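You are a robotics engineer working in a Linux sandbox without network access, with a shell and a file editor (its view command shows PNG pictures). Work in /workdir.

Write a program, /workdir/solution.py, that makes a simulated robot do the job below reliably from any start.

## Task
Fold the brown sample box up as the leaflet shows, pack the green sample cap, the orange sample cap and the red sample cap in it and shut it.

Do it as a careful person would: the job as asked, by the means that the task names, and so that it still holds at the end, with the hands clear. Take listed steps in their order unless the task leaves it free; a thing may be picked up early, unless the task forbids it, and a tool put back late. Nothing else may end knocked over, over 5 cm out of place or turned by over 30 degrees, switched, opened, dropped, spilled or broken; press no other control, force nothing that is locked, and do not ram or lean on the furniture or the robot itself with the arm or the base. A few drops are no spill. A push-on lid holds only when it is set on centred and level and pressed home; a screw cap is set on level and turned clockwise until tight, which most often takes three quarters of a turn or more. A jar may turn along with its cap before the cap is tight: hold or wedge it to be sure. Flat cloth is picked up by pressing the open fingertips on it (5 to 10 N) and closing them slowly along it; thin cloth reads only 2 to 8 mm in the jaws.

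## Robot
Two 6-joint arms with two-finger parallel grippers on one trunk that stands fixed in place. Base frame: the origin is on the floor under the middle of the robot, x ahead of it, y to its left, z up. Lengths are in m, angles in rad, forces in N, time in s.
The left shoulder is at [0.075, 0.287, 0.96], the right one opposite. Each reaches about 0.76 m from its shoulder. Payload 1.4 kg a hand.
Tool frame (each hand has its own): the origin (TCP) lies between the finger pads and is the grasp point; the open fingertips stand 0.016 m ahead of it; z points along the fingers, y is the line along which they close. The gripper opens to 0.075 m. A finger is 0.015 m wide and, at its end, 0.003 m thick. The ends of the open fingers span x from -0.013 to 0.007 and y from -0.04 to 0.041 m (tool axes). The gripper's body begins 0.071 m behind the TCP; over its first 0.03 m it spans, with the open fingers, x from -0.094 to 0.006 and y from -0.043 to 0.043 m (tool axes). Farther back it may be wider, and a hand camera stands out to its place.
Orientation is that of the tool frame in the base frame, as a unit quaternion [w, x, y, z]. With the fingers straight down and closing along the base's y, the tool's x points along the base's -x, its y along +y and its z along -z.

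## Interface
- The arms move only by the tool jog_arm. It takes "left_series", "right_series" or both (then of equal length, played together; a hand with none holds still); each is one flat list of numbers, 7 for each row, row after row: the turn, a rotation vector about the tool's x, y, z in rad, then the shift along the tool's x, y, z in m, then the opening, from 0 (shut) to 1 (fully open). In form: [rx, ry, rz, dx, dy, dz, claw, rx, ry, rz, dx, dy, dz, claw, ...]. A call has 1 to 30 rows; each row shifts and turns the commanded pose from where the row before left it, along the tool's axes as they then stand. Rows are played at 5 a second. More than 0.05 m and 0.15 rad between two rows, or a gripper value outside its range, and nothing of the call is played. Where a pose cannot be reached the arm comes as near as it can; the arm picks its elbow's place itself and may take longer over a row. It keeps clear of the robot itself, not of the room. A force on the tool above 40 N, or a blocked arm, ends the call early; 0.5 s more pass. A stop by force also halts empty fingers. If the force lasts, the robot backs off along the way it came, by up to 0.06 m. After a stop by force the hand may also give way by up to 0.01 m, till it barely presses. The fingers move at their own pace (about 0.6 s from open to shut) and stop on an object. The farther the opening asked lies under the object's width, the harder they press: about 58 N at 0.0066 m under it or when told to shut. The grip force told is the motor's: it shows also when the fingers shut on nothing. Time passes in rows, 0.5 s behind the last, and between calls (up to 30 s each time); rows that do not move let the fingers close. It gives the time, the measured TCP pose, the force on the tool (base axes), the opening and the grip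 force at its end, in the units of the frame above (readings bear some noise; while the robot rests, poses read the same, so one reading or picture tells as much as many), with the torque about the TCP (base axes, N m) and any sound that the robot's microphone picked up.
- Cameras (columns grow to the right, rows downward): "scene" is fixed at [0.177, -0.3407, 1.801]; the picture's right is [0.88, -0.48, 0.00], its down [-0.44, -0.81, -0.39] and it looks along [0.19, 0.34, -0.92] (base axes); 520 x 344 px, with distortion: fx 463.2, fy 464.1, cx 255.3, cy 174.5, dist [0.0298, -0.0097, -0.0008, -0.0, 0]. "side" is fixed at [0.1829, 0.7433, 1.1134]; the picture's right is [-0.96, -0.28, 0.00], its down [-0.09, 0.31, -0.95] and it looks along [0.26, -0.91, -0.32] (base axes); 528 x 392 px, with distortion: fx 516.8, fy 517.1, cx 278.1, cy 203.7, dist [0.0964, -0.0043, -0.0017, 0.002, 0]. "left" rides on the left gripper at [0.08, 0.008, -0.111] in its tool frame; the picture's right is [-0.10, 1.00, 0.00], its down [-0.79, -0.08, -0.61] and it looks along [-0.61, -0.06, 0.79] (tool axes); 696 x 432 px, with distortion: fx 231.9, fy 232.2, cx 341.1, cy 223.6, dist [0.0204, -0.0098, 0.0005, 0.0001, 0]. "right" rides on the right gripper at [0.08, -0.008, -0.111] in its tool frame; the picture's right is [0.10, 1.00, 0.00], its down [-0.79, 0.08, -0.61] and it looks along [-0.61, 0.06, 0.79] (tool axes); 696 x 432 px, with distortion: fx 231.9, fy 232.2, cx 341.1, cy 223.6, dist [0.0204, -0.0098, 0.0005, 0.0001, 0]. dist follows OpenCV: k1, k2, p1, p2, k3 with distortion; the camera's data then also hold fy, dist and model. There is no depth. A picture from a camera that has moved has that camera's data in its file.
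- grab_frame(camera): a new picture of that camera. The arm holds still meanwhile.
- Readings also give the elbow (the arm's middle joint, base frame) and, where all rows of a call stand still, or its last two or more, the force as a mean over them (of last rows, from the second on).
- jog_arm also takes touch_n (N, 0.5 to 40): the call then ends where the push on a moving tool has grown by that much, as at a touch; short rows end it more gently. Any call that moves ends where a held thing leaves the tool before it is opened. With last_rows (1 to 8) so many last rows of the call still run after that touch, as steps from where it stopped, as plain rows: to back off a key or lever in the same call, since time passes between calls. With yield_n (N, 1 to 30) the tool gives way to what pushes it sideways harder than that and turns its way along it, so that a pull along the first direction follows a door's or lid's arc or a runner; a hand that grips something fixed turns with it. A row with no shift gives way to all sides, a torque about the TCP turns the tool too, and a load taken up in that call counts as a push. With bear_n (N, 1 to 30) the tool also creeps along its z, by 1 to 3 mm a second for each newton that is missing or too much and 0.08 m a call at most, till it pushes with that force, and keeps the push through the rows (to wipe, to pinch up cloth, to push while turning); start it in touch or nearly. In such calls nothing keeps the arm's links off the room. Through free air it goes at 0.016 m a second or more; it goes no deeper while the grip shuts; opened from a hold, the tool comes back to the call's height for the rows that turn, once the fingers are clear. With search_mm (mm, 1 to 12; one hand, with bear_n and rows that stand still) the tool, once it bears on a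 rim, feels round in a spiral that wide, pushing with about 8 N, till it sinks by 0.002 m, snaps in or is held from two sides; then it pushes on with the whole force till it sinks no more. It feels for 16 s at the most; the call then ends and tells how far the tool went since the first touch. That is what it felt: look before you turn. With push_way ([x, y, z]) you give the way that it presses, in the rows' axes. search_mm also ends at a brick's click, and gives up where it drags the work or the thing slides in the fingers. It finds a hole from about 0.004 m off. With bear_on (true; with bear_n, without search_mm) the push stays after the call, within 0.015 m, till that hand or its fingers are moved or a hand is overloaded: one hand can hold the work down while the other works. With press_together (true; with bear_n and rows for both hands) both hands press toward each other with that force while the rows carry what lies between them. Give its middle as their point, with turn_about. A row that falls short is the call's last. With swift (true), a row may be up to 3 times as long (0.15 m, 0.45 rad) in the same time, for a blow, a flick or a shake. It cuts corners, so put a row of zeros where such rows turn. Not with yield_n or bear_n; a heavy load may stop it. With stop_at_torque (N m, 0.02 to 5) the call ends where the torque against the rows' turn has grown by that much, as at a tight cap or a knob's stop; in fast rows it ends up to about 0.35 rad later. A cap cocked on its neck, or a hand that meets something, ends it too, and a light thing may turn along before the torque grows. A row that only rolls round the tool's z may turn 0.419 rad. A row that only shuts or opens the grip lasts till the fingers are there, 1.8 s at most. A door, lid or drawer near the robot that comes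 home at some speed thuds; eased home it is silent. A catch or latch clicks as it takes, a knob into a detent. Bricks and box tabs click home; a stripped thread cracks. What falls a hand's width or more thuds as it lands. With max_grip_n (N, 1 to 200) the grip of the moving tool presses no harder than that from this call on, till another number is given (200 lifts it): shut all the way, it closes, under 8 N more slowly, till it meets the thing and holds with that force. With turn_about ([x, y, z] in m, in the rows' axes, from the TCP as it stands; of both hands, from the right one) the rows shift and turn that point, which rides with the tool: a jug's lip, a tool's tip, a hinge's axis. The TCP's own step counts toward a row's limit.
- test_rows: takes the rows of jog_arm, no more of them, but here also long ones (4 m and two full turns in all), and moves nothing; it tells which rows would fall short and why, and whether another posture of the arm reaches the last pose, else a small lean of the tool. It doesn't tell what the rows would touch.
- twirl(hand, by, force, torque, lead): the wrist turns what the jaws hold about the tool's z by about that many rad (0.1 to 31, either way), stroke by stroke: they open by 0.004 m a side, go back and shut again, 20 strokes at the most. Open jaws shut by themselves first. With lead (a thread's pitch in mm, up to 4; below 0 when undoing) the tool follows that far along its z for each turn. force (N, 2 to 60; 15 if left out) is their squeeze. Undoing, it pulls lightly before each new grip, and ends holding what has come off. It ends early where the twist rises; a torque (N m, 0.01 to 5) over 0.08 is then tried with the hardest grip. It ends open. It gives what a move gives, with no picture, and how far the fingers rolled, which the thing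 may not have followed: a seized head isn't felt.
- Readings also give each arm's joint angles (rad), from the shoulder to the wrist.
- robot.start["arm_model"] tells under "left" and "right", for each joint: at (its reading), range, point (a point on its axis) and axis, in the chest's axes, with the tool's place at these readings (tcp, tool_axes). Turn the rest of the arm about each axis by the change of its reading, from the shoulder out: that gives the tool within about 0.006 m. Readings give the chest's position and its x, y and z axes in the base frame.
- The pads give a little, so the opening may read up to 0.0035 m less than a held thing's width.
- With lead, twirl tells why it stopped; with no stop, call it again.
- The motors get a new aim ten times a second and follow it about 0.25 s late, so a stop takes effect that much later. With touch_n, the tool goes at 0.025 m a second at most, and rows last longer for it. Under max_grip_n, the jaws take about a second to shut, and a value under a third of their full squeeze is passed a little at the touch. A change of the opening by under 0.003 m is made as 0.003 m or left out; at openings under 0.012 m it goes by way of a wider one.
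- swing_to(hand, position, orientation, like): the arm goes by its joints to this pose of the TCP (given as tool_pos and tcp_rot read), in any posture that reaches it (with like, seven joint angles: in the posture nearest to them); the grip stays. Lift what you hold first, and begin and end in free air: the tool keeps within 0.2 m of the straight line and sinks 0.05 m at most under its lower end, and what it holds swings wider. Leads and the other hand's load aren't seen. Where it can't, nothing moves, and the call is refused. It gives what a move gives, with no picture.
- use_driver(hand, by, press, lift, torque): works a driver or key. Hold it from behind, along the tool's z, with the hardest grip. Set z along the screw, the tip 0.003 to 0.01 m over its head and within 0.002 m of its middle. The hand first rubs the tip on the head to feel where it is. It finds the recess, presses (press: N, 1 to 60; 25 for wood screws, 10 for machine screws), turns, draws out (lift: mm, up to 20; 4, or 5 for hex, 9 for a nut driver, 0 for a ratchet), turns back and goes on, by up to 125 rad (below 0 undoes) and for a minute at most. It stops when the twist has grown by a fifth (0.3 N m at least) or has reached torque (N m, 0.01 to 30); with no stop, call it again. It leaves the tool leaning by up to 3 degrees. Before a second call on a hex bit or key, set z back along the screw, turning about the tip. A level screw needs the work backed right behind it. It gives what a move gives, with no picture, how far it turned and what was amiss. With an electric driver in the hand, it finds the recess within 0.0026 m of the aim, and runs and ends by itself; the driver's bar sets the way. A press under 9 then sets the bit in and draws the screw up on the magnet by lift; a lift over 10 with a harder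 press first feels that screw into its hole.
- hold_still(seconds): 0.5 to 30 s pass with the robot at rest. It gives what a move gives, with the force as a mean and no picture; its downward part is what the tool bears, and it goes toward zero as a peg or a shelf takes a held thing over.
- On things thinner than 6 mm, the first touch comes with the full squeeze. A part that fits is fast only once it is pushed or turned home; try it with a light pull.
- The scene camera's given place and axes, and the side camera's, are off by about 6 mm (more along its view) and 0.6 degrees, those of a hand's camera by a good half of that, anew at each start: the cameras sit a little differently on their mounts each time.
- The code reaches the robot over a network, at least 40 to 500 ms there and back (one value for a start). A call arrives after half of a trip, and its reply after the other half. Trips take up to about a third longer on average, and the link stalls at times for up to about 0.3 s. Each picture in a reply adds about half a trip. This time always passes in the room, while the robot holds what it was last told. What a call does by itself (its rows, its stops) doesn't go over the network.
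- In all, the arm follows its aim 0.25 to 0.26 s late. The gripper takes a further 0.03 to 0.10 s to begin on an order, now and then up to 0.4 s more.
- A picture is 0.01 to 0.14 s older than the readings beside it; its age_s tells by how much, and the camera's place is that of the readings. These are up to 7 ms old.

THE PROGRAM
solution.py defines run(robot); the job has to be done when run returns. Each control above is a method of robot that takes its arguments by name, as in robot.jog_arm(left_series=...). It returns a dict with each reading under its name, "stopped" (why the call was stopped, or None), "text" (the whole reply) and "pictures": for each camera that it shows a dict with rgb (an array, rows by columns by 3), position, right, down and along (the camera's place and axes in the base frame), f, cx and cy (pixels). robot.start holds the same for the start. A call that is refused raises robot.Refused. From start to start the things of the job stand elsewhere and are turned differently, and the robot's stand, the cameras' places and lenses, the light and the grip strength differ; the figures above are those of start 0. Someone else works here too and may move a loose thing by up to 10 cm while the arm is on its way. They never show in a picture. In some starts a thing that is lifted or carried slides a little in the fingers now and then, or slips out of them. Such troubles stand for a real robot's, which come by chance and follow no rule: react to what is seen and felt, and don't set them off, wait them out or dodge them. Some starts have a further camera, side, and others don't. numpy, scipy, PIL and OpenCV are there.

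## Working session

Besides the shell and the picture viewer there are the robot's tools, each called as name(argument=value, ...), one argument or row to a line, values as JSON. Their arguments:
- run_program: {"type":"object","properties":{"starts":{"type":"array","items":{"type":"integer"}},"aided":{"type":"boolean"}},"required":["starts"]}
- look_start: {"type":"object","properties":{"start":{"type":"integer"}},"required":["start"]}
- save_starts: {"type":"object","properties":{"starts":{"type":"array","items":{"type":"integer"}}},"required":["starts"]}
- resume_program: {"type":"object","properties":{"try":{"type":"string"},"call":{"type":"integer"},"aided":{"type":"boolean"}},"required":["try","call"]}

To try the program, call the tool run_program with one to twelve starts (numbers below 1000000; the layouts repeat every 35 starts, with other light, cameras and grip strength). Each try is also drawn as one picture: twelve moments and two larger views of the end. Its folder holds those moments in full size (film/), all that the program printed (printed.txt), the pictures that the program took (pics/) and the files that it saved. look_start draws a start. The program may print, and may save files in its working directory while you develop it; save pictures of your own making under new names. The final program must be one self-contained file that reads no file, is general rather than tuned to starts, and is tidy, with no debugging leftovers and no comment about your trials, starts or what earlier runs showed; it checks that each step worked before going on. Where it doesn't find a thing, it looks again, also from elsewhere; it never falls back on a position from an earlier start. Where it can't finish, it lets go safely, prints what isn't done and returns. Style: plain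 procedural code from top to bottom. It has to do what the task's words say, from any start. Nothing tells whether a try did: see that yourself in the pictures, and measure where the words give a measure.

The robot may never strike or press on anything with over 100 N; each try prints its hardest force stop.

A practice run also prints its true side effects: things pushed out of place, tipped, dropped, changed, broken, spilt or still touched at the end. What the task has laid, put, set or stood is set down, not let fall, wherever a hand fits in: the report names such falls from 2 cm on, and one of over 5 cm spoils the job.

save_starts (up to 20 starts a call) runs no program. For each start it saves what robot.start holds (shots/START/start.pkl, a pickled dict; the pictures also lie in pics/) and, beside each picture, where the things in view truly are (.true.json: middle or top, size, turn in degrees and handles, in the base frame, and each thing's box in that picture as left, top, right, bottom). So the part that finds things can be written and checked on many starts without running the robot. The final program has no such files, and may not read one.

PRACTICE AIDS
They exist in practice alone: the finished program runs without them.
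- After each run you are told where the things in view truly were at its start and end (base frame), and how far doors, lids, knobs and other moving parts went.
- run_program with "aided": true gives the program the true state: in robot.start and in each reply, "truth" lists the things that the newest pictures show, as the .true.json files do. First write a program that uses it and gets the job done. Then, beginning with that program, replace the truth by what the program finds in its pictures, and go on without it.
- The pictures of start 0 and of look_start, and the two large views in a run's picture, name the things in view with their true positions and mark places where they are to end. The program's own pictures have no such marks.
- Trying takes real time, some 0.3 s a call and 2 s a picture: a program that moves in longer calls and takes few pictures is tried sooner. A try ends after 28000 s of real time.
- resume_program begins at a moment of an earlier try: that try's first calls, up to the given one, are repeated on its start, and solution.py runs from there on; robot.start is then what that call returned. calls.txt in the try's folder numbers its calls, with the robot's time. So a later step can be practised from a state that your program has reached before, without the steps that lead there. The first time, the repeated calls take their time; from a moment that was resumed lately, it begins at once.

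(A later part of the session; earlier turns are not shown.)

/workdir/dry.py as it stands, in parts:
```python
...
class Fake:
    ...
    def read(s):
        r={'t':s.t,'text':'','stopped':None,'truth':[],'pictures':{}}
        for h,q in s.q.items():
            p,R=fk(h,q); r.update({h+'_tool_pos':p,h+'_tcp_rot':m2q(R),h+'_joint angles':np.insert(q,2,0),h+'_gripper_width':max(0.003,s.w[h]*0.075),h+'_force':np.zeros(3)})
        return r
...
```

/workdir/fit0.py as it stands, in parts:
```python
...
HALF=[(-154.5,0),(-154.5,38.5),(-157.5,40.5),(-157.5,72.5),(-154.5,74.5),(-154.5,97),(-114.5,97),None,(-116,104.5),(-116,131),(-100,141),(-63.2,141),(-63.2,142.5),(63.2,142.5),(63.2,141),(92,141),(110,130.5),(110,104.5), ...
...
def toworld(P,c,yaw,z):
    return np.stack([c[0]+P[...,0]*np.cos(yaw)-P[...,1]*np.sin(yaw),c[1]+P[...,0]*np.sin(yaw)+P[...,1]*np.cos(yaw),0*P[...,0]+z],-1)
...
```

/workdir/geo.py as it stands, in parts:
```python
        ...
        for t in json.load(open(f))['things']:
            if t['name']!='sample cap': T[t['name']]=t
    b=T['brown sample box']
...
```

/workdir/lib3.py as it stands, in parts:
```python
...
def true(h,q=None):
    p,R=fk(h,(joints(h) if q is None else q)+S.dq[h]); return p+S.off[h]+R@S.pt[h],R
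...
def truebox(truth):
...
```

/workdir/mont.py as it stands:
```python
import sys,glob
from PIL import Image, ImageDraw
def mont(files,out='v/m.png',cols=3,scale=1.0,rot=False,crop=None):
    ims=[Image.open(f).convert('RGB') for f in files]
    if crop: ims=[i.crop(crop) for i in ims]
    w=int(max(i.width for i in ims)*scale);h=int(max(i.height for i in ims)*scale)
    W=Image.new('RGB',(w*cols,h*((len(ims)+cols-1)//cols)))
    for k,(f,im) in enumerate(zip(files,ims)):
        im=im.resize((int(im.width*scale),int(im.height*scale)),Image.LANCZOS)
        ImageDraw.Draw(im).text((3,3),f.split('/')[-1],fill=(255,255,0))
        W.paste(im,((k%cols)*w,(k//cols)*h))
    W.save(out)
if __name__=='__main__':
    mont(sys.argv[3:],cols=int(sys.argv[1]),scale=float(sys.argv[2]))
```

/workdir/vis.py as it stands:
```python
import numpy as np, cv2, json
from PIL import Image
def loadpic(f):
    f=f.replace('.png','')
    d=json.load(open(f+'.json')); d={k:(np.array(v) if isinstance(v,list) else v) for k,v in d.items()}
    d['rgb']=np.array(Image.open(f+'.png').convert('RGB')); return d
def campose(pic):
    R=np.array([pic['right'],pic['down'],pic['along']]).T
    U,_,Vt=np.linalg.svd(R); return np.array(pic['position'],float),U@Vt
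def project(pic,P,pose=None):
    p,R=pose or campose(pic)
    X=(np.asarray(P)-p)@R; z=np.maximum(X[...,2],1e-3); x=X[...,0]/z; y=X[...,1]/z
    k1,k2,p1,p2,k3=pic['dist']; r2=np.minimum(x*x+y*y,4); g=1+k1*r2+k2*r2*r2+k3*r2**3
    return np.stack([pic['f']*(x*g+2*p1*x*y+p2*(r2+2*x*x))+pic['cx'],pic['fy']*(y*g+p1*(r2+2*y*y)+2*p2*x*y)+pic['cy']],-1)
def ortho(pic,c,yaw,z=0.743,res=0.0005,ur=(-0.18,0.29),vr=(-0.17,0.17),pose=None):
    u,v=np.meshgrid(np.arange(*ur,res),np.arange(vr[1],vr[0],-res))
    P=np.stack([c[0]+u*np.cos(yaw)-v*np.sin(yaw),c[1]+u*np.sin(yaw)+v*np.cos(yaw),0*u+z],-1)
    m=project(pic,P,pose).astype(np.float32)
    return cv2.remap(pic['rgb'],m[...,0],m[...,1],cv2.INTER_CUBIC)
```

```bash
cd /workdir; python3 mont.py 3 0.9 shots/{1,2,3,4,5,6}/pics/000_scene.png shots/{1,2,3}/pics/000_left.png shots/{1,2,3}/pics/000_right.png; cat runs/057*/out.txt | cut -c1-220 | tail -70
```

```text
box [0.3823 0.004 ] 98.2 FW89 IW91 LBE84 LFE90 LLW90 LF20 RFE90 RLW89 WT88
hold       t905 r[  6.6 -33.9   0.9] e[-1.4  1.1 -2.1] r[-0.4 -0.1 -0. ] w0 g43 F[-2. -2. 18.] FW89 IW92 LBE84 LFE90 LS89 RBE85 RFE90 RS89 WT88 box[-0. -0.] -0.2
before     t913 l[269.3  -6.4   7.1] e[-1.2  3.6  0.1] r[-0.4  0.5 -0.3] w30 g0 F[-0. -2.  0.] FW89 IW92 LBE84 LFE90 LF20 RBE85 RFE90 RS89 WT88 box[ 0. -0.] 0.1
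fork       t915 l[250.8  -5.5   3.8] e[-0.7  4.5 -0.7] r[-0.4  0.7 -0.1] w30 g0 F[ 1.  2. -3.] FW89 IW92 LFE90 LF20 RBE85 RFE90 RLW89 RS89 WT88 box[ 0. -0.] 0.1
grip       t917 l[246.7  -8.2  12.4] e[-4.8  1.8  7.9] r[-2.8 -0.1 -0. ] w2 g58 F[-1. -3.  4.] FW89 IW92 LFE90 LF24 RBE85 RFE90 RLW89 RS89 WT88 box[ 0. -0.] 0.1
flap       t921 l[227.1  -9.9  22. ] e[-0.2  0.1  0.3] r[-0.  -0.2 -0.6] w2 g58 F[-3.  2.  1.] FW89 IW92 LLW90 LF99 RBE85 RFE90 RLW89 RS89 WT88 box[ 0. -0.] 0.1
free       t932 l[266.4  -1.8  62. ] e[ 0.8 -8.9  3. ] r[ 0.3 -2.2  0.9] w30 g0 F[ 2. -0. -1.] FW89 IW92 LBE84 LFE90 LF57 RBE85 RFE90 RS89 WT88 box[ 1. -0.] -0.0
take       t943 l[155.9  97.9  12.5] e[ 3.3  0.9 -2. ] r[ 0.6 -0.3 -0.2] w2 g36 F[ 0. -0.  2.] FW89 IW92 LBE84 LLW89 LF57 RBE85 RFE90 RS89 WT88 box[ 1. -0.] -0.1
sv[0.6 0.4 2.4] t945 l[150.9  97.3  28.9] e[ 2.9  0.3 -3.2] r[ 0.8 -0.1 -0.6] w2 g36 F[ 2. -1. -7.] BW10 FW89 IW92 LBE84 LLW89 LF57 RBE85 RFE90 RS89 WT88 box[ 1. -0.] -0.1
sv[0.4 0.8 3.7] t946 l[143.5  96.6  46.7] e[ 4.2 -0.4 -2.5] r[ 1.1 -0.5 -0.8] w2 g36 F[-1.  1. -5.] BW24 FW89 IW92 LBE84 LLW88 lid-2 LF57 RBE85 RFE90 RS89 WT88 box[ 1. -0.] -0.1
sv[-0.1  1.3  5.3] t948 l[134.   96.9  60.6] e[ 6.9 -0.1 -3.4] r[ 1.3 -0.2 -1. ] w2 g36 F[-2.  3. -7.] BW35 FW89 IW92 LBE84 LLW89 lid-2 LF57 RBE85 RFE90 RS89 WT88 box[1. 0.] 0.1
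sv[-0.9  1.3  5.8] t949 l[121.1  98.7  73.8] e[ 9.1  1.7 -2. ] r[ 1.7  0.4 -0.8] w2 g35 F[-1.  4. -7.] BW46 FW89 IW92 LBE85 LLW89 lid-2 LF57 RBE85 RFE90 RS89 WT88 box[-0.  1.] 0.6
back       t959 l[144.8  98.1  42.8] e[ 1.9  1.1 -0.3] r[0.6 0.1 0.2] w2 g36 F[ 1. -4. -2.] BW23 FW89 IW92 LBE84 LLW89 lid-5 LF57 RBE85 RFE90 RS89 WT88 box[0. 1.] 0.8
free       t961 l[156.   88.   91.9] e[-7.9 -9.   3.3] r[-1.3 -2.7  0.3] w30 g0 F[-2. -0. -2.] BW22 FW89 IW92 LFE90 LLW89 lid-2 LF57 RBE85 RFE90 RS89 WT88 box[0. 1.] 0.8
box [0.3817 0.0044] 99.1 BW22 FW89 IW92 LBE84 LFE90 LLW89 lid-2 LF57 RBE85 RLW89 WT88
hold       t979 r[-63.9   1.5  41.9] e[-1.4  1.5 -2.1] r[-0.9  0.1 -0.4] w0 g43 F[ 0. -3. 18.] BW22 FW89 IW92 LBE84 LFE90 LS89 LF57 RBE85 RFE90 RS89 WT88 box[-0.  0.] -0.0
behind     t985 l[205.1   2.3  17.7] e[ 0.1  2.3 -0.3] r[-0.   0.3 -0.3] w0 g42 F[1. 2. 3.] FW90 IW92 LFE90 LLW89 LS89 lid-2 LF57 RFE90 RLW89 RS89 WT88 box[ 0. -0.] -0.3
A90        t990 l[ 69.1  -1.9 107. ] e[ 1.  -1.9  0.5] r[-0.3 -1.1 -0.2] w0 g43 F[-4.  2. -0.] BW83 FW91 IW92 LFE91 LLW89 lid8 LF57 RBE89 RFE91 RLW89 WT88 box[ 0. -0.] -0.0
open       t991 l[ 64.4  -0.9 108.2] e[-1.4 -0.9  1.7] r[-0.4 -0.8 -0.4] w72 g0 F[-5.  1.  1.] BW88 FW90 IW92 LFE91 LLW89 lid7 LF56 RBE89 RFE91 RLW89 WT88 box[ 0. -0.] -0.0
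A108 N1.8  t993 l[ 49.8  -1.4 103.1] e[ 0.9 -1.4  1.2] r[-0.3 -0.8 -0.1] w72 g0 F[-4.  3.  1.] BW91 FW91 IW92 LBE90 LFE91 lid14 LF56 RBE90 RFE91 RLW89 WT88 box[ 1. -0.] -0.1
A124 N2.6  t995 l[35.7 -1.7 96.6] e[ 2.5 -1.7  1.8] r[-0.1 -0.6 -0.2] w72 g0 F[-4.  4.  3.] BW91 FW91 IW92 LBE90 LFE91 lid29 LF56 RBE90 RFE91 RLW89 WT88 box[ 1. -0.] -0.1
A138 N3.1  t996 l[23.1 -1.6 86.6] e[ 1.6 -1.6  1.5] r[-0.1 -0.4 -0.1] w72 g0 F[-4.  4.  2.] BW91 FW91 IW92 LBE90 LFE91 lid44 LF56 RBE90 RFE91 RLW89 WT88 box[ 1. -0.] -0.1
A147 N3.7  t997 l[16.3 -2.  79.6] e[ 0.9 -2.   2.1] r[-0.4 -0.7  0.1] w72 g0 F[-4.  3.  4.] BW91 FW91 IW92 LBE90 LFE91 lid53 LF56 RBE90 RFE91 RLW89 WT88 box[ 1. -0.] -0.1
A153 N3.7  t1004 l[11.7 -1.5 72.3] e[-0.3 -1.5  0.3] r[ 0.2 -0.5  0. ] w72 g1 F[-4.  2.  3.] BW91 FW89 IW92 LBE90 LFE90 lid61 LF56 RBE90 RFE90 RLW89 WT87 box[0. 0.] 0.0
A153 N3.7  t1005 l[11.4 -1.2 72.3] e[-0.6 -1.2  0.3] r[ 0.2 -0.5 -0.1] w72 g0 F[-4.  3.  3.] BW91 FW89 IW92 LBE90 LFE90 lid61 LF56 RBE90 RFE90 RLW89 WT87 box[0. 0.] 0.0
ready      t1007 l[11.5 -1.4 72.2] e[-0.6 -1.4  0.2] r[ 0.2 -0.5  0.1] w72 g0 F[-3.  3.  3.] r[-87.8  -0.2  70. ] e[ 0.2 -0.2 -0. ] r[ 0.1 -0.  -0.1] w0 g44 F[-3. -3.  0.] BW91 FW89 IW92 LBE90 LFE90 lid61 LF56 RBE90 RFE9
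-72        t1010 l[11.1 -1.9 72.3] e[-0.9 -1.9  0.3] r[ 0.2 -0.5  0.1] w72 g0 F[-3.  2.  3.] r[-72.6  -1.2  67.7] e[-0.6 -1.2  1.7] r[ 0.   0.  -0.1] w0 g43 F[-3. -5.  0.] BW91 FW89 IW92 LBE90 LFE90 lid61 LF62 RBE90 RFE9
-67        t1012 l[11.3 -2.1 72.1] e[-0.7 -2.1  0.1] r[ 0.3 -0.6  0.1] w72 g0 F[-3.  4.  5.] r[-68.2  -0.6  63.1] e[-1.2 -0.6  0.1] r[-0.2  0.1  0.1] w0 g43 F[-2. -7.  0.] BW91 FW89 IW92 LBE90 LFE90 lid61 LF72 RBE90 RFE9
-61        t1013 l[11.1 -1.9 72.3] e[-0.9 -1.9  0.3] r[ 0.2 -0.5  0.1] w72 g0 F[-3.  4.  6.] r[-63.7  -0.4  59.3] e[-2.7 -0.4 -0.7] r[-0.3  0.2 -0.1] w0 g43 F[-1. -7. -1.] BW91 FW89 IW92 LBE90 LFE90 lid61 LF82 RBE90 RFE9
-56        t1014 l[11.  -1.8 72.4] e[-1.  -1.8  0.4] r[ 0.2 -0.5  0. ] w72 g0 F[-3.  4.  6.] r[-57.2  -0.6  56.9] e[-1.2 -0.6 -1.1] r[ 0.1  0.2 -0.1] w0 g43 F[-1. -8. -1.] BW91 FW89 IW92 LBE90 LFE90 lid61 LF94 RBE90 RFE9
-54        t1016 l[11.5 -1.8 72.3] e[-0.5 -1.8  0.3] r[ 0.2 -0.4  0.1] w72 g0 F[-3.  5.  6.] r[-54.5  -0.2  56.5] e[-0.5 -0.2 -0.5] r[0.3 0.1 0.3] w0 g42 F[-2. -8. -1.] BW91 FW89 IW92 LBE90 LFE90 lid61 LF98 RBE90 RFE90 R
F5         t1018 l[12.4 -2.5 71.4] e[ 0.3 -2.5 -0.6] r[ 0.6 -0.5  0.3] w72 g0 F[-3.  4.  6.] r[-54.4   0.1  53.4] e[-0.4  0.1  0.4] r[0.1 0.3 0.1] w0 g43 F[ 0. -7.  2.] BW89 FW89 IW92 LBE89 LFE90 lid64 LF97 RBE89 RFE90 R
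F9         t1020 l[13.8 -1.9 69. ] e[ 1.7 -1.9 -3. ] r[ 1.2 -0.3  0.4] w72 g0 F[-2.  5.  7.] r[-54.5   0.5  50.4] e[-0.5  0.5  0.4] r[ 0.3  0.1 -0. ] w0 g43 F[ 2. -6.  1.] BW87 FW89 IW92 LBE89 LFE90 lid67 LF95 RBE89 RFE9
F13        t1021 l[15.1 -1.7 65.4] e[ 3.1 -1.7 -6.6] r[ 1.8 -0.2  0.4] w72 g0 F[-2.  5. 10.] r[-53.8   1.   47. ] e[ 0.2  1.  -1. ] r[0.3 0.2 0.1] w0 g43 F[ 2. -5. -0.] BW84 FW89 IW92 LBE89 LFE90 lid73 LF94 RBE89 RFE90 R
F16        t1023 l[14.3 -1.9 62.4] e[ 2.2 -1.9 -9.6] r[ 2.1 -0.4  0.3] w73 g1 F[-1.  5. 10.] r[-53.3   1.4  45.3] e[ 0.7  1.4 -1.7] r[ 0.3  0.2 -0.1] w0 g42 F[ 2. -5.  1.] BW84 FW89 IW92 LBE89 LFE90 lid76 LF93 RBE89 RFE9
F19        t1024 l[14.2 -1.1 61.5] e[  2.1  -1.1 -10.5] r[ 2.2 -0.3  0.2] w73 g1 F[-2.  6. 13.] r[-52.3   1.3  45.5] e[ 1.7  1.3 -1.5] r[0.4 0.2 0. ] w0 g43 F[ 1. -6. -0.] BW84 FW89 IW92 LBE89 LFE90 lid76 LF93 RBE89 RFE9
F22        t1026 l[14.2 -1.5 61. ] e[  2.2  -1.5 -11. ] r[ 2.3 -0.4  0.3] w73 g1 F[-2.  7. 17.] r[-52.5   1.6  44.7] e[ 1.5  1.6 -2.3] r[0.3 0.2 0. ] w0 g43 F[ 1. -7.  1.] BW84 FW89 IW92 LBE89 LFE90 lid76 LF93 RBE89 RFE9
F25        t1027 l[15.8  2.6 39.3] e[  3.8   2.6 -32.6] r[ 5.4 -0.3  0.2] w73 g2 F[-1.  5. 14.] r[-32.6   1.6  47.9] e[21.4  1.6  0.9] r[ 3.5 -0.1  1.9] w0 g43 F[-0. -5.  1.] BW88 FW89 IW92 LBE89 LFE90 lid95 LF84 RBE89 R
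in         t1030 l[14.5  2.1 39.5] e[ 9.7  2.1 -8.8] r[2.7 0.5 0.3] w72 g1 F[-5.  4.  9.] r[-69.6  -4.9  59.6] e[ 8.4 -4.9  3.6] r[ 2.1 -0.6  0.8] w0 g43 F[ 3.  3. -1.] BW88 FW89 IW92 LBE89 LFE90 lid95 LF85 RBE89 RFE90 R
down       t1035 l[13.8  1.8 39.3] e[ 9.2  1.8 -4.7] r[ 1.6  0.8 -0.3] w73 g1 F[-4.  4. 10.] BW90 FW89 IW92 LBE90 LLW89 lid94 LF86 RBE90 RLW88 RS90 WT87 box[7. 3.] -1.8
free       t1048 l[ 8.4 -3.7 54.2] e[-0.2 -3.7  0.2] r[ 0.3 -0.9 -0.2] w72 g0 F[ 3. -2. -2.] BW87 FW89 IW92 LBE89 LLW89 lid96 LF83 RBE89 RLW88 RS90 WT87 box[4. 3.] -1.3
free       t1050 l[ 28.1  -1.7 124.3] e[-0.5 -1.7  0.3] r[-0.  -0.4 -0.1] w72 g0 F[-0. -0. -2.] BW87 IW92 LBE89 LLW89 LS90 lid96 LF83 RBE89 RLW88 RS90 WT87 box[4. 3.] -1.4
box [0.3781 0.0081] 97.6 BW87 FW89 IW92 LBE89 LFE90 LS90 LF83 RBE89 RFE90 WT87
box [0.3781 0.0081] 97.6 BW87 FW89 IW92 LBE89 LFE90 LS90 LF83 RBE89 RFE90 WT87
```

View /workdir/v/m.png

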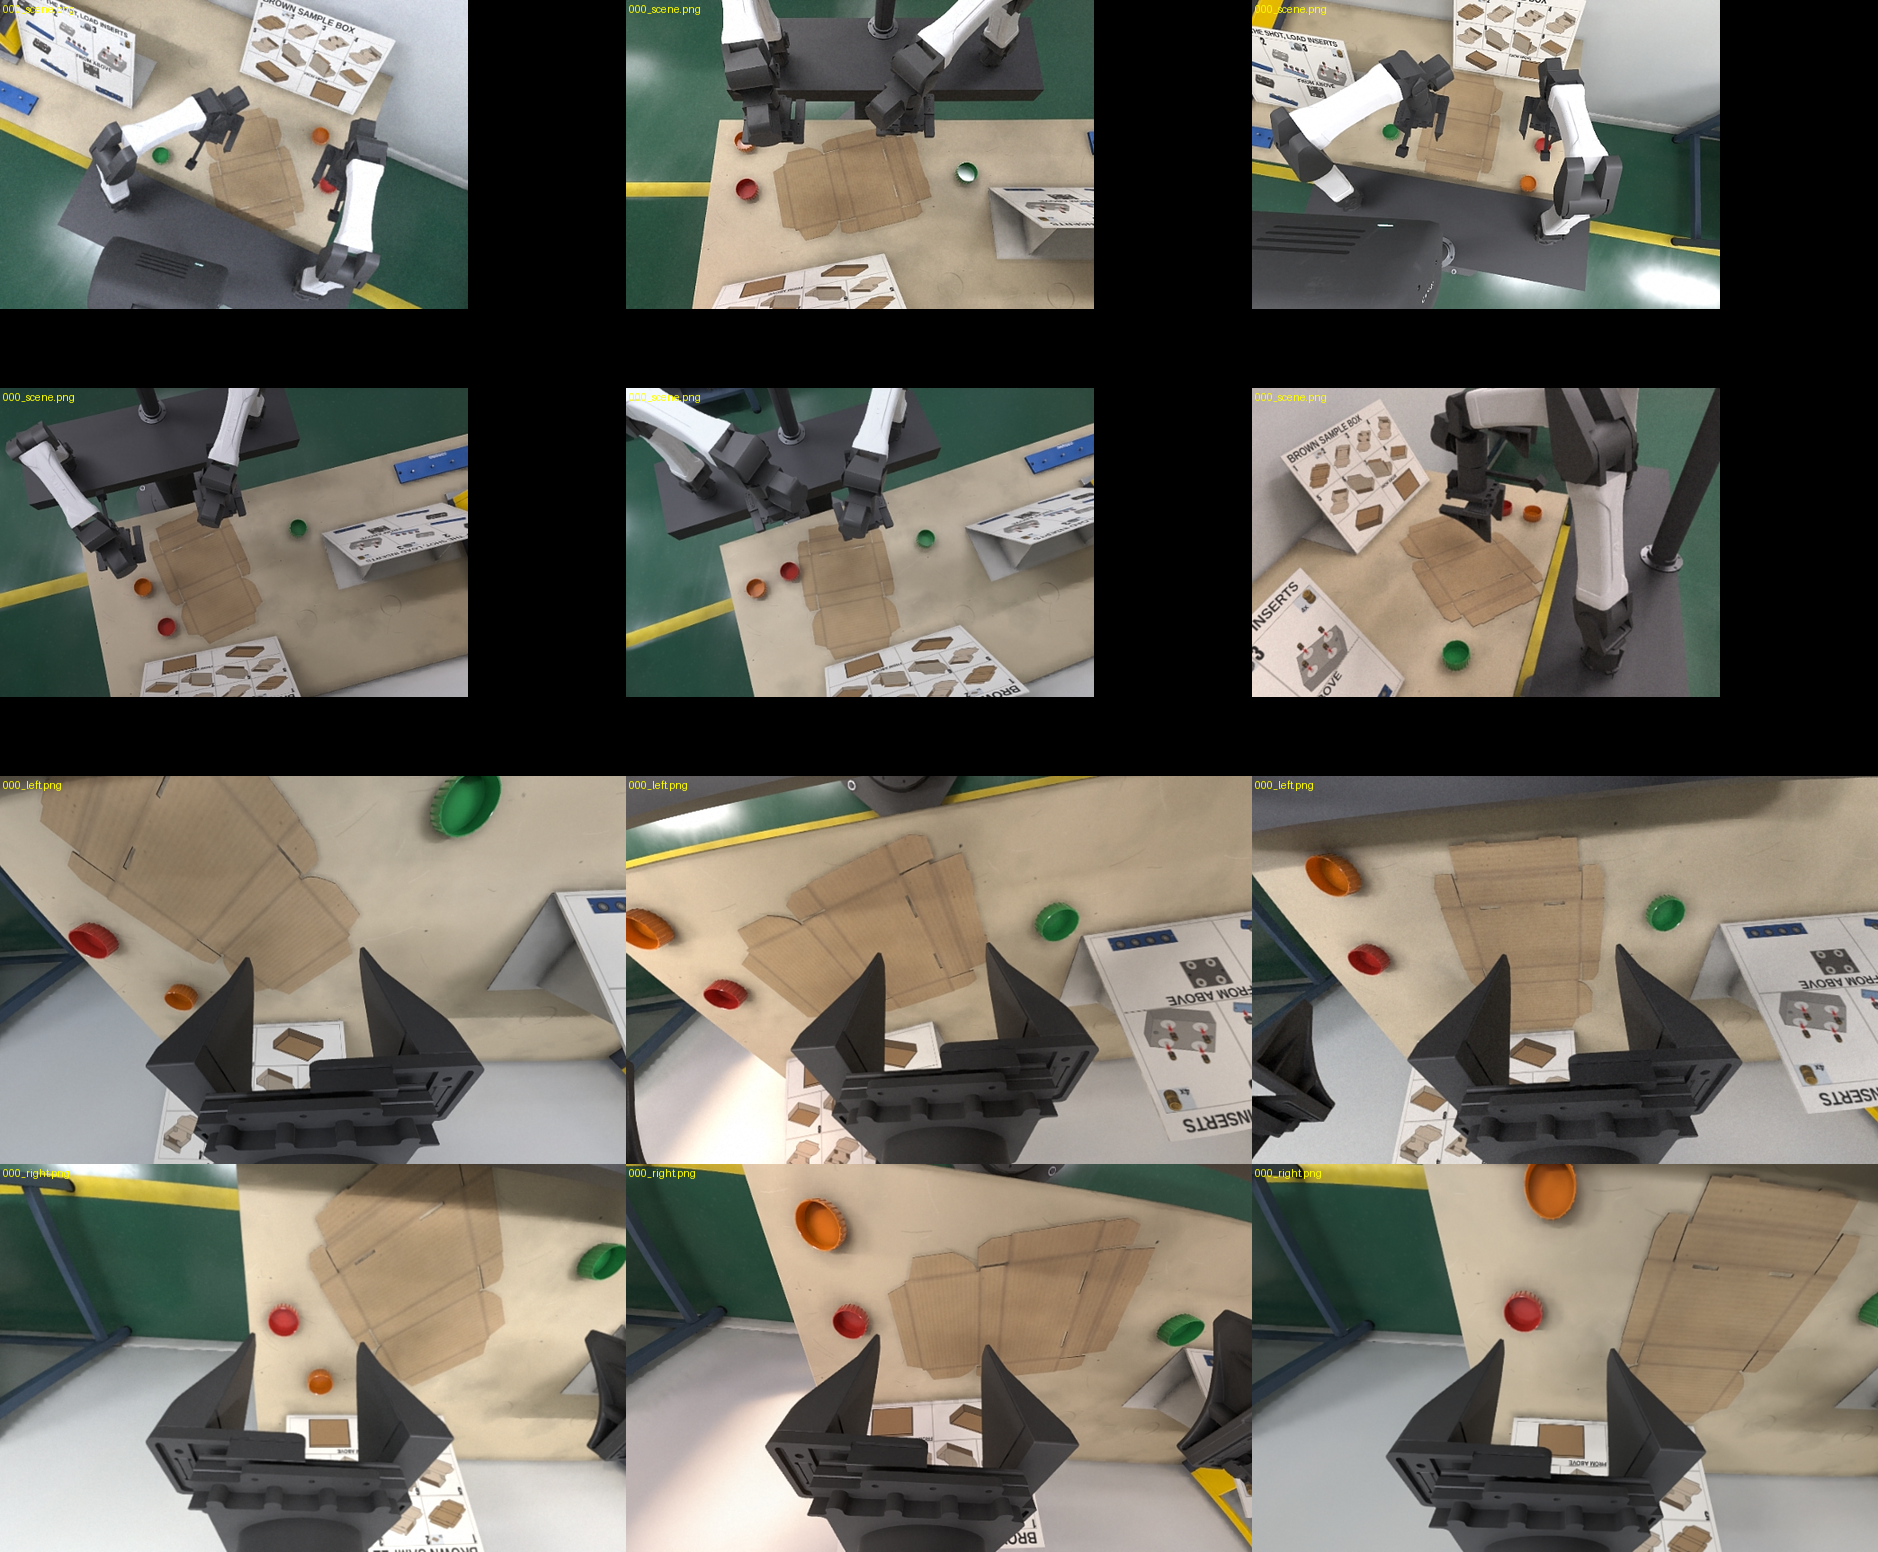

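View /workdir/runs/057_start0/film.png

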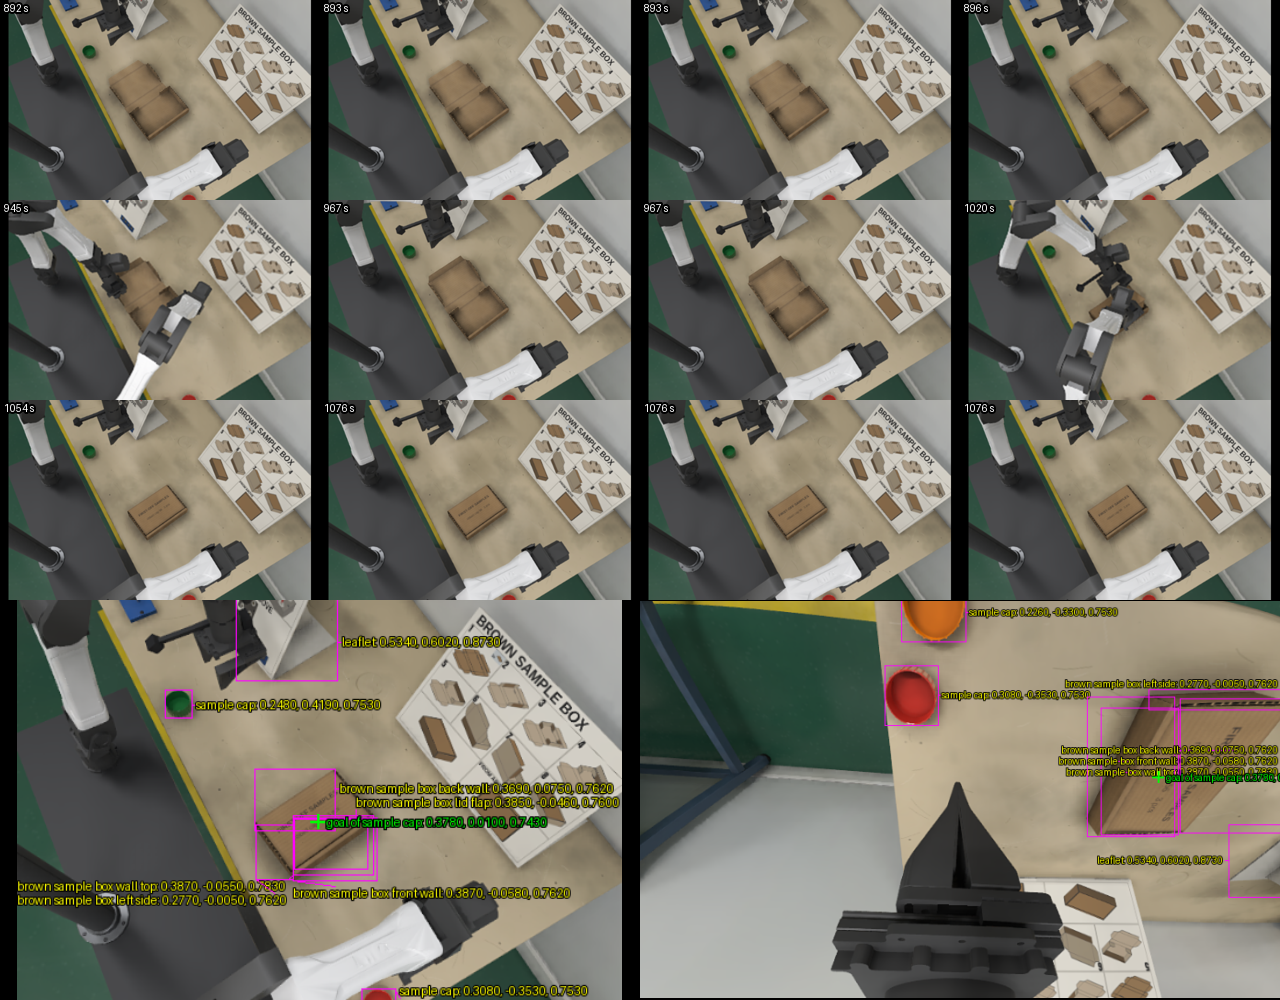

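```bash
cd /workdir; for r in 031 032 033 040; do echo "## $r"; sed -n '/^def run/,$p' runs/${r}_start0/solution.py; done; sed -n 1,30p cal2.py | cut -c1-220; cat scan.py | cut -c1-220
```

```text
## 031
def run(robot):
    resume(robot)
    crease('left','left side',(0,101.5),(0,1),41,0,20,10,35,22,70)
    crease('right','right side',(0,-101.5),(0,-1),41,0,20,10,35,22,70)
    crease('left','left lid wing',(170,97),(0,1),32,0,-12,30,-10,30,85)
## 032
def run(robot):
    resume(robot)
    for h,o,s in (('left','right',1),('right','left',-1)):
        hold(o,-5,-s*60,L(0,5,s*27),N=8); ear(h,s,-1,24,psi=-9); ear(h,s,1,0,top=143,psi=10); home(h); unhold(o); home(o); rebox()
## 033
def run(robot):
    resume(robot)
    carry('right',(0,-102,22),0,(0.38,0.0,99),psi=12); home('right'); rebox()
    if 'DRY' in globals(): S.box=np.array([0.38,0.0,D(99)])
    crease('right','inner wall,wall top',(-111,0),(-1,0),43.5,-90,10,3,15,20,45,lift=25)
    crease('left','lid flap',(230.5,0),(1,0),32,-90,0,0,-10,15,60)
## 040
def run(robot):
    resume(robot)
    movecap('right',(0.459,-0.331),(0.235,-0.33),0,-20); movecap('right',(0.515,-0.219),(0.315,-0.355),10,0,8); home('right')
    for h,s in (('left',1),('right',-1)):
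        carry(h,(0,s*102,22),0,(0.33,s*0.07,0),psi=0); home(h); rebox()
        if 'DRY' in globals(): S.box=np.array([0.33,s*0.07,0])
        crease(h,h+' lid wing',(170,s*97),(0,s),32.5,0,-15,13,0,28,45)
from cal import *
import os
if not os.path.exists('poses.pkl'):
  DATA=[]
  for st in (0,17,5):
    start,log=pickle.load(open(f'runs/005_start{st}/log.pkl','rb')); c,yaw=truepose(start['truth'])
    for h in ('left','right'):
        L=[(np.delete(r[h+'_joint angles'],2),pic,r,cmd) for hh,r,pic,cmd in log if hh==h and pic is not None]; E=[]
        Qs=[]
        for q,pic,r,cmd in L:
            p,R=campose(pic); Rt=R@CAMR[h].T; Qs.append(ik(h,p-Rt@CAMP[h],Rt))
        def pose(x,q):
            p,R=fk(h,q+x[:6]); return p+R@(CAMP[h]+x[6:9])+x[12:15],R@rv(x[9:12])@CAMR[h]
        x=np.zeros(15); sig=np.r_[[0.03]*6,[0.003]*3,[0.005]*3,[0.002]*3]
        for rr in (25,15,8,5):
            M=[matches(l[1],c,yaw,pose(x,q),rr) for q,l in zip(Qs,L)]
            f=lambda x: np.concatenate([((project(l[1],W,pose(x,q))-t)*n).sum(1)*0.2 for q,l,(W,t,n) in zip(Qs,L,M)]+[x/sig])
            x=least_squares(f,x,loss='soft_l1',f_scale=rr/25,x_scale=sig).x
        for q,(q0,pic,r,cmd) in zip(Qs,L):
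            p0,Rc=pose(x,q); y=np.zeros(6); pz=lambda y:(p0+y[:3],rv(y[3:])@Rc)
            for rr in (8,5,3,3):
                W,t,n=matches(pic,c,yaw,pz(y),rr)
                sol=least_squares(lambda y: np.r_[((project(pic,W,pz(y))-t)*n).sum(1),y[:3]/0.01,y[3:]/0.03],y,loss='soft_l1',f_scale=0.5,x_scale=0.01); y=sol.x
            if len(W)>120: E.append(dict(q=q,q0=q0,pose=pz(y),qc=ik(h,*cmd),J=sol.jac,pic=campose(pic),r=r))
        DATA.append((st,h,E))
  pickle.dump(DATA,open('poses.pkl','wb'))
DATA=pickle.load(open('poses.pkl','rb'))
def links(h,q):
    s=1 if h=='left' else -1
    R=Rz(-s*q[0]); p1=np.array([0.06,0.3*s,0.96])+R@[0.02,0,0]; R=R@Ry(q[1]); p2=p1+R@[0,0,0.264]; R=R@Ry(q[2]-np.pi/2); p3=p2+R@[0.245,0,0.06]
exec(open('lib3.py').read().replace("open('out.txt','w')","open('/dev/null','w')")); exec(open('exp/p3.py').read())
exec('def pts'+open('dry.py').read().split('def pts')[1].split('class Fake')[0].replace("G['SG']","SG"))
def chk(h,W):
    m=9;b=9;ymax=-9
    for p,R in W:
        p=p-R@[0.005,0,0.016]; m=min(m,margin(h,p,R))
        if m<0: return -1,0,0
        k=pts(h,ik(h,p,R)); b=min(b,body(k)); ymax=max(ymax,(k[:,1]+[.03,.03,.03,.03,.04,.045,.045]).max())
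    return np.degrees(m),b,ymax
def foldW(x,y,a,psi,shift,ell=32.5,top=155):
    S.box=np.array([x,y,D(a)]); n,R=frame((0,1),psi,0)
    W=[(B(0,ell+8,20),R(-62))]
    for th in (28,60,90,120,top): W.append((B(0,19*np.cos(D(th))+shift*(th-28)/(top-28),3+19*np.sin(D(th))),R(th-90)))
    return W
if __name__=='__main__':
  for a in (15,0,-15,-30):
    print('hinge dir',a,' rows y, cols x=.30...54: best psi/margin/ymax')
    for y in (0.02,0.06,0.10,0.14,0.18):
        s=f'{y:.2f} '
        for x in np.arange(0.30,0.55,0.04):
            r=[(chk('left',foldW(x,y,a,psi,70)),psi) for psi in range(0,45,5)]; r=[(min(m,b*1e3-5,15),psi,m,ym) for (m,b,ym),psi in r]; k=max(r,key=lambda e:(e[0],-e[1]))
            s+=f'{k[1]:3d}/{k[0]:3.0f}/{k[3]:.2f}  ' if k[0]>3 else '      -       '
        print(s)
```

```bash
cd /workdir; cat > t.py <<'E'
from vis import *
import pickle
exec(open('lib3.py').read().replace("open('out.txt','w')","open('/dev/null','w')"))
from fit0 import HALF,toworld
poly=np.array([p for p in HALF if p]); poly=np.r_[poly,poly[::-1]*[1,-1]]/1e3
for s in range(35):
    T=[]
    for c in ('scene','left','right','side'):
        try: T+=[t for t in json.load(open(f'shots/{s}/pics/000_{c}.true.json'))['things']]
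        except FileNotFoundError: pass
    caps=sorted({tuple(t['centre'][:2]) for t in T if t['name']=='sample cap'},key=lambda p:-p[1])
    T1={t['name']:t for t in T}; b=truebox(list(T1.values()))
    o=f"{s:2d} box {b[0]:.2f} {b[1]:5.2f} {np.degrees(b[2]):5.0f} caps "+' '.join(f'({x:.2f},{y:5.2f})' for x,y in caps)
    for c in ('scene','left','right'):
        pic=loadpic(f'shots/{s}/pics/000_{c}'); I=np.log(cv2.GaussianBlur(pic['rgb'].astype(np.float32),(0,0),1)+1); F=I[...,0]-I[...,2]
        m=np.zeros(F.shape,np.uint8); cv2.fillPoly(m,[project(pic,toworld(poly,b,b[2],.743)).astype(np.int32)],1)
        k=np.ones((9,9) if c=='scene' else (31,31),np.uint8); ins=cv2.erode(m,k)>0; out=(cv2.dilate(m,k,iterations=2)>0)&(cv2.dilate(m,k)==0); ok=(F>.1)&(F<.65)&(I[...,0]>4)
        if (ins&ok).sum()>50: o+=f" | {np.median(F[out&ok]):.2f} +{np.median(F[ins&ok])-np.median(F[out&ok]):.2f}"
    print(o)
E
python3 t.py
```

```text
 0 box 0.38  0.01     2 caps (0.31, 0.23) (0.52,-0.22) (0.35,-0.22) | 0.26 +0.18 | 0.26 +0.18 | 0.29 +0.18
 1 box 0.29 -0.06    38 caps (0.25, 0.27) (0.53,-0.18) (0.39,-0.27) | 0.17 +0.18 | 0.18 +0.18 | 0.23 +0.17
 2 box 0.38 -0.04   -76 caps (0.37, 0.23) (0.41,-0.38) (0.27,-0.40) | 0.23 +0.22 | 0.29 +0.19 | 0.30 +0.19
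 3 box 0.35  0.03    -1 caps (0.33, 0.28) (0.22,-0.24) (0.37,-0.28) | 0.23 +0.19 | 0.23 +0.17 | 0.22 +0.18
 4 box 0.44  0.03     9 caps (0.42, 0.37) (0.62,-0.12) (0.48,-0.17) | 0.21 +0.20 | 0.25 +0.19 | 0.28 +0.17
 5 box 0.41  0.02    -8 caps (0.40, 0.30) (0.36,-0.15) (0.38,-0.26) | 0.18 +0.19 | 0.17 +0.19 | 0.27 +0.17
 6 box 0.37  0.05   -41 caps (0.33, 0.31) (0.29,-0.22) (0.38,-0.23) | 0.30 +0.20 | 0.20 +0.19 | 0.34 +0.19
 7 box 0.50  0.08   -80 caps (0.51, 0.37) (0.36,-0.16) (0.45,-0.27) | 0.30 +0.21 | 0.28 +0.19 | 0.29 +0.18
 8 box 0.39  0.09  -111 caps (0.24, 0.33) (0.52,-0.11) (0.38,-0.23) | 0.13 +0.21 | 0.18 +0.20 | 0.21 +0.19
 9 box 0.40 -0.00    55 caps (0.31, 0.23) (0.27,-0.20) (0.46,-0.26) | 0.17 +0.20 | 0.22 +0.18 | 0.16 +0.17
10 box 0.44  0.06    25 caps (0.34, 0.28) (0.43,-0.19) (0.53,-0.19) | 0.33 +0.18 | 0.30 +0.18 | 0.25 +0.17
11 box 0.49 -0.05   163 caps (0.38, 0.21) (0.35,-0.27) (0.46,-0.37) | 0.27 +0.19 | 0.38 +0.19 | 0.37 +0.19
12 box 0.42  0.11   -17 caps (0.42, 0.44) (0.36,-0.09) (0.46,-0.11) | 0.21 +0.21 | 0.21 +0.19 | 0.22 +0.18
13 box 0.34 -0.03    -6 caps (0.34, 0.28) (0.40,-0.29) (0.28,-0.32) | 0.24 +0.20 | 0.27 +0.19 | 0.26 +0.18
14 box 0.34 -0.08   -20 caps (0.44, 0.12) (0.27,-0.29) (0.46,-0.35) | 0.28 +0.20 | 0.35 +0.18 | 0.32 +0.18
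15 box 0.52  0.07   165 caps (0.42, 0.34) (0.55,-0.19) (0.33,-0.22) | 0.28 +0.18 | 0.23 +0.18 | 0.30 +0.17
16 box 0.33  0.03    16 caps (0.32, 0.26) (0.25,-0.23) (0.42,-0.25) | 0.16 +0.19 | 0.23 +0.19 | 0.28 +0.20
17 box 0.36 -0.01    -9 caps (0.40, 0.20) (0.52,-0.23) (0.33,-0.29) | 0.25 +0.17 | 0.24 +0.18 | 0.22 +0.17
18 box 0.48  0.09  -130 caps (0.45, 0.34) (0.55,-0.15) (0.35,-0.32) | 0.24 +0.20 | 0.23 +0.20 | 0.18 +0.18
19 box 0.32  0.10   -11 caps (0.43, 0.30) (0.28,-0.11) (0.39,-0.14) | 0.20 +0.17 | 0.18 +0.18 | 0.20 +0.18
20 box 0.44 -0.05  -150 caps (0.50, 0.20) (0.60,-0.26) (0.44,-0.30) | 0.23 +0.19 | 0.19 +0.19 | 0.24 +0.19
21 box 0.33  0.05    13 caps (0.33, 0.30) (0.26,-0.19) (0.43,-0.22) | 0.22 +0.18 | 0.21 +0.19 | 0.23 +0.18
22 box 0.43 -0.05     3 caps (0.49, 0.24) (0.54,-0.25) (0.30,-0.28) | 0.25 +0.18 | 0.19 +0.18 | 0.24 +0.17
23 box 0.47  0.09     1 caps (0.46, 0.32) (0.48,-0.11) (0.34,-0.21) | 0.22 +0.19 | 0.23 +0.19 | 0.27 +0.17
24 box 0.45 -0.04    -8 caps (0.41, 0.21) (0.65,-0.28) (0.55,-0.31) | 0.23 +0.19 | 0.25 +0.18 | 0.25 +0.18
25 box 0.43 -0.04    47 caps (0.36, 0.21) (0.58,-0.23) (0.34,-0.28) | 0.16 +0.21 | 0.20 +0.18 | 0.17 +0.18
26 box 0.45  0.02   -18 caps (0.42, 0.24) (0.46,-0.18) (0.47,-0.35) | 0.27 +0.19 | 0.25 +0.19 | 0.22 +0.18
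27 box 0.47  0.01  -154 caps (0.40, 0.21) (0.37,-0.26) (0.28,-0.33) | 0.36 +0.18 | 0.35 +0.20 | 0.38 +0.19
28 box 0.39  0.11    19 caps (0.42, 0.36) (0.56,-0.10) (0.31,-0.11) | 0.29 +0.19 | 0.25 +0.19 | 0.34 +0.19
29 box 0.47 -0.09    39 caps (0.48, 0.22) (0.32,-0.30) (0.43,-0.39) | 0.28 +0.18 | 0.19 +0.17 | 0.29 +0.17
30 box 0.32  0.05   -15 caps (0.41, 0.28) (0.34,-0.19) (0.56,-0.21) | 0.22 +0.18 | 0.20 +0.19 | 0.20 +0.18
31 box 0.49 -0.00    31 caps (0.41, 0.23) (0.41,-0.25) (0.51,-0.26) | 0.30 +0.21 | 0.25 +0.20 | 0.26 +0.17
32 box 0.47 -0.09   -27 caps (0.40, 0.18) (0.41,-0.33) (0.54,-0.34) | 0.16 +0.19 | 0.27 +0.17 | 0.14 +0.17
33 box 0.34 -0.08    -4 caps (0.44, 0.27) (0.60,-0.29) (0.35,-0.33) | 0.24 +0.19 | 0.24 +0.18 | 0.24 +0.18
34 box 0.47  0.03    20 caps (0.52, 0.29) (0.55,-0.23) (0.44,-0.30) | 0.30 +0.17 | 0.31 +0.18 | 0.35 +0.17
```

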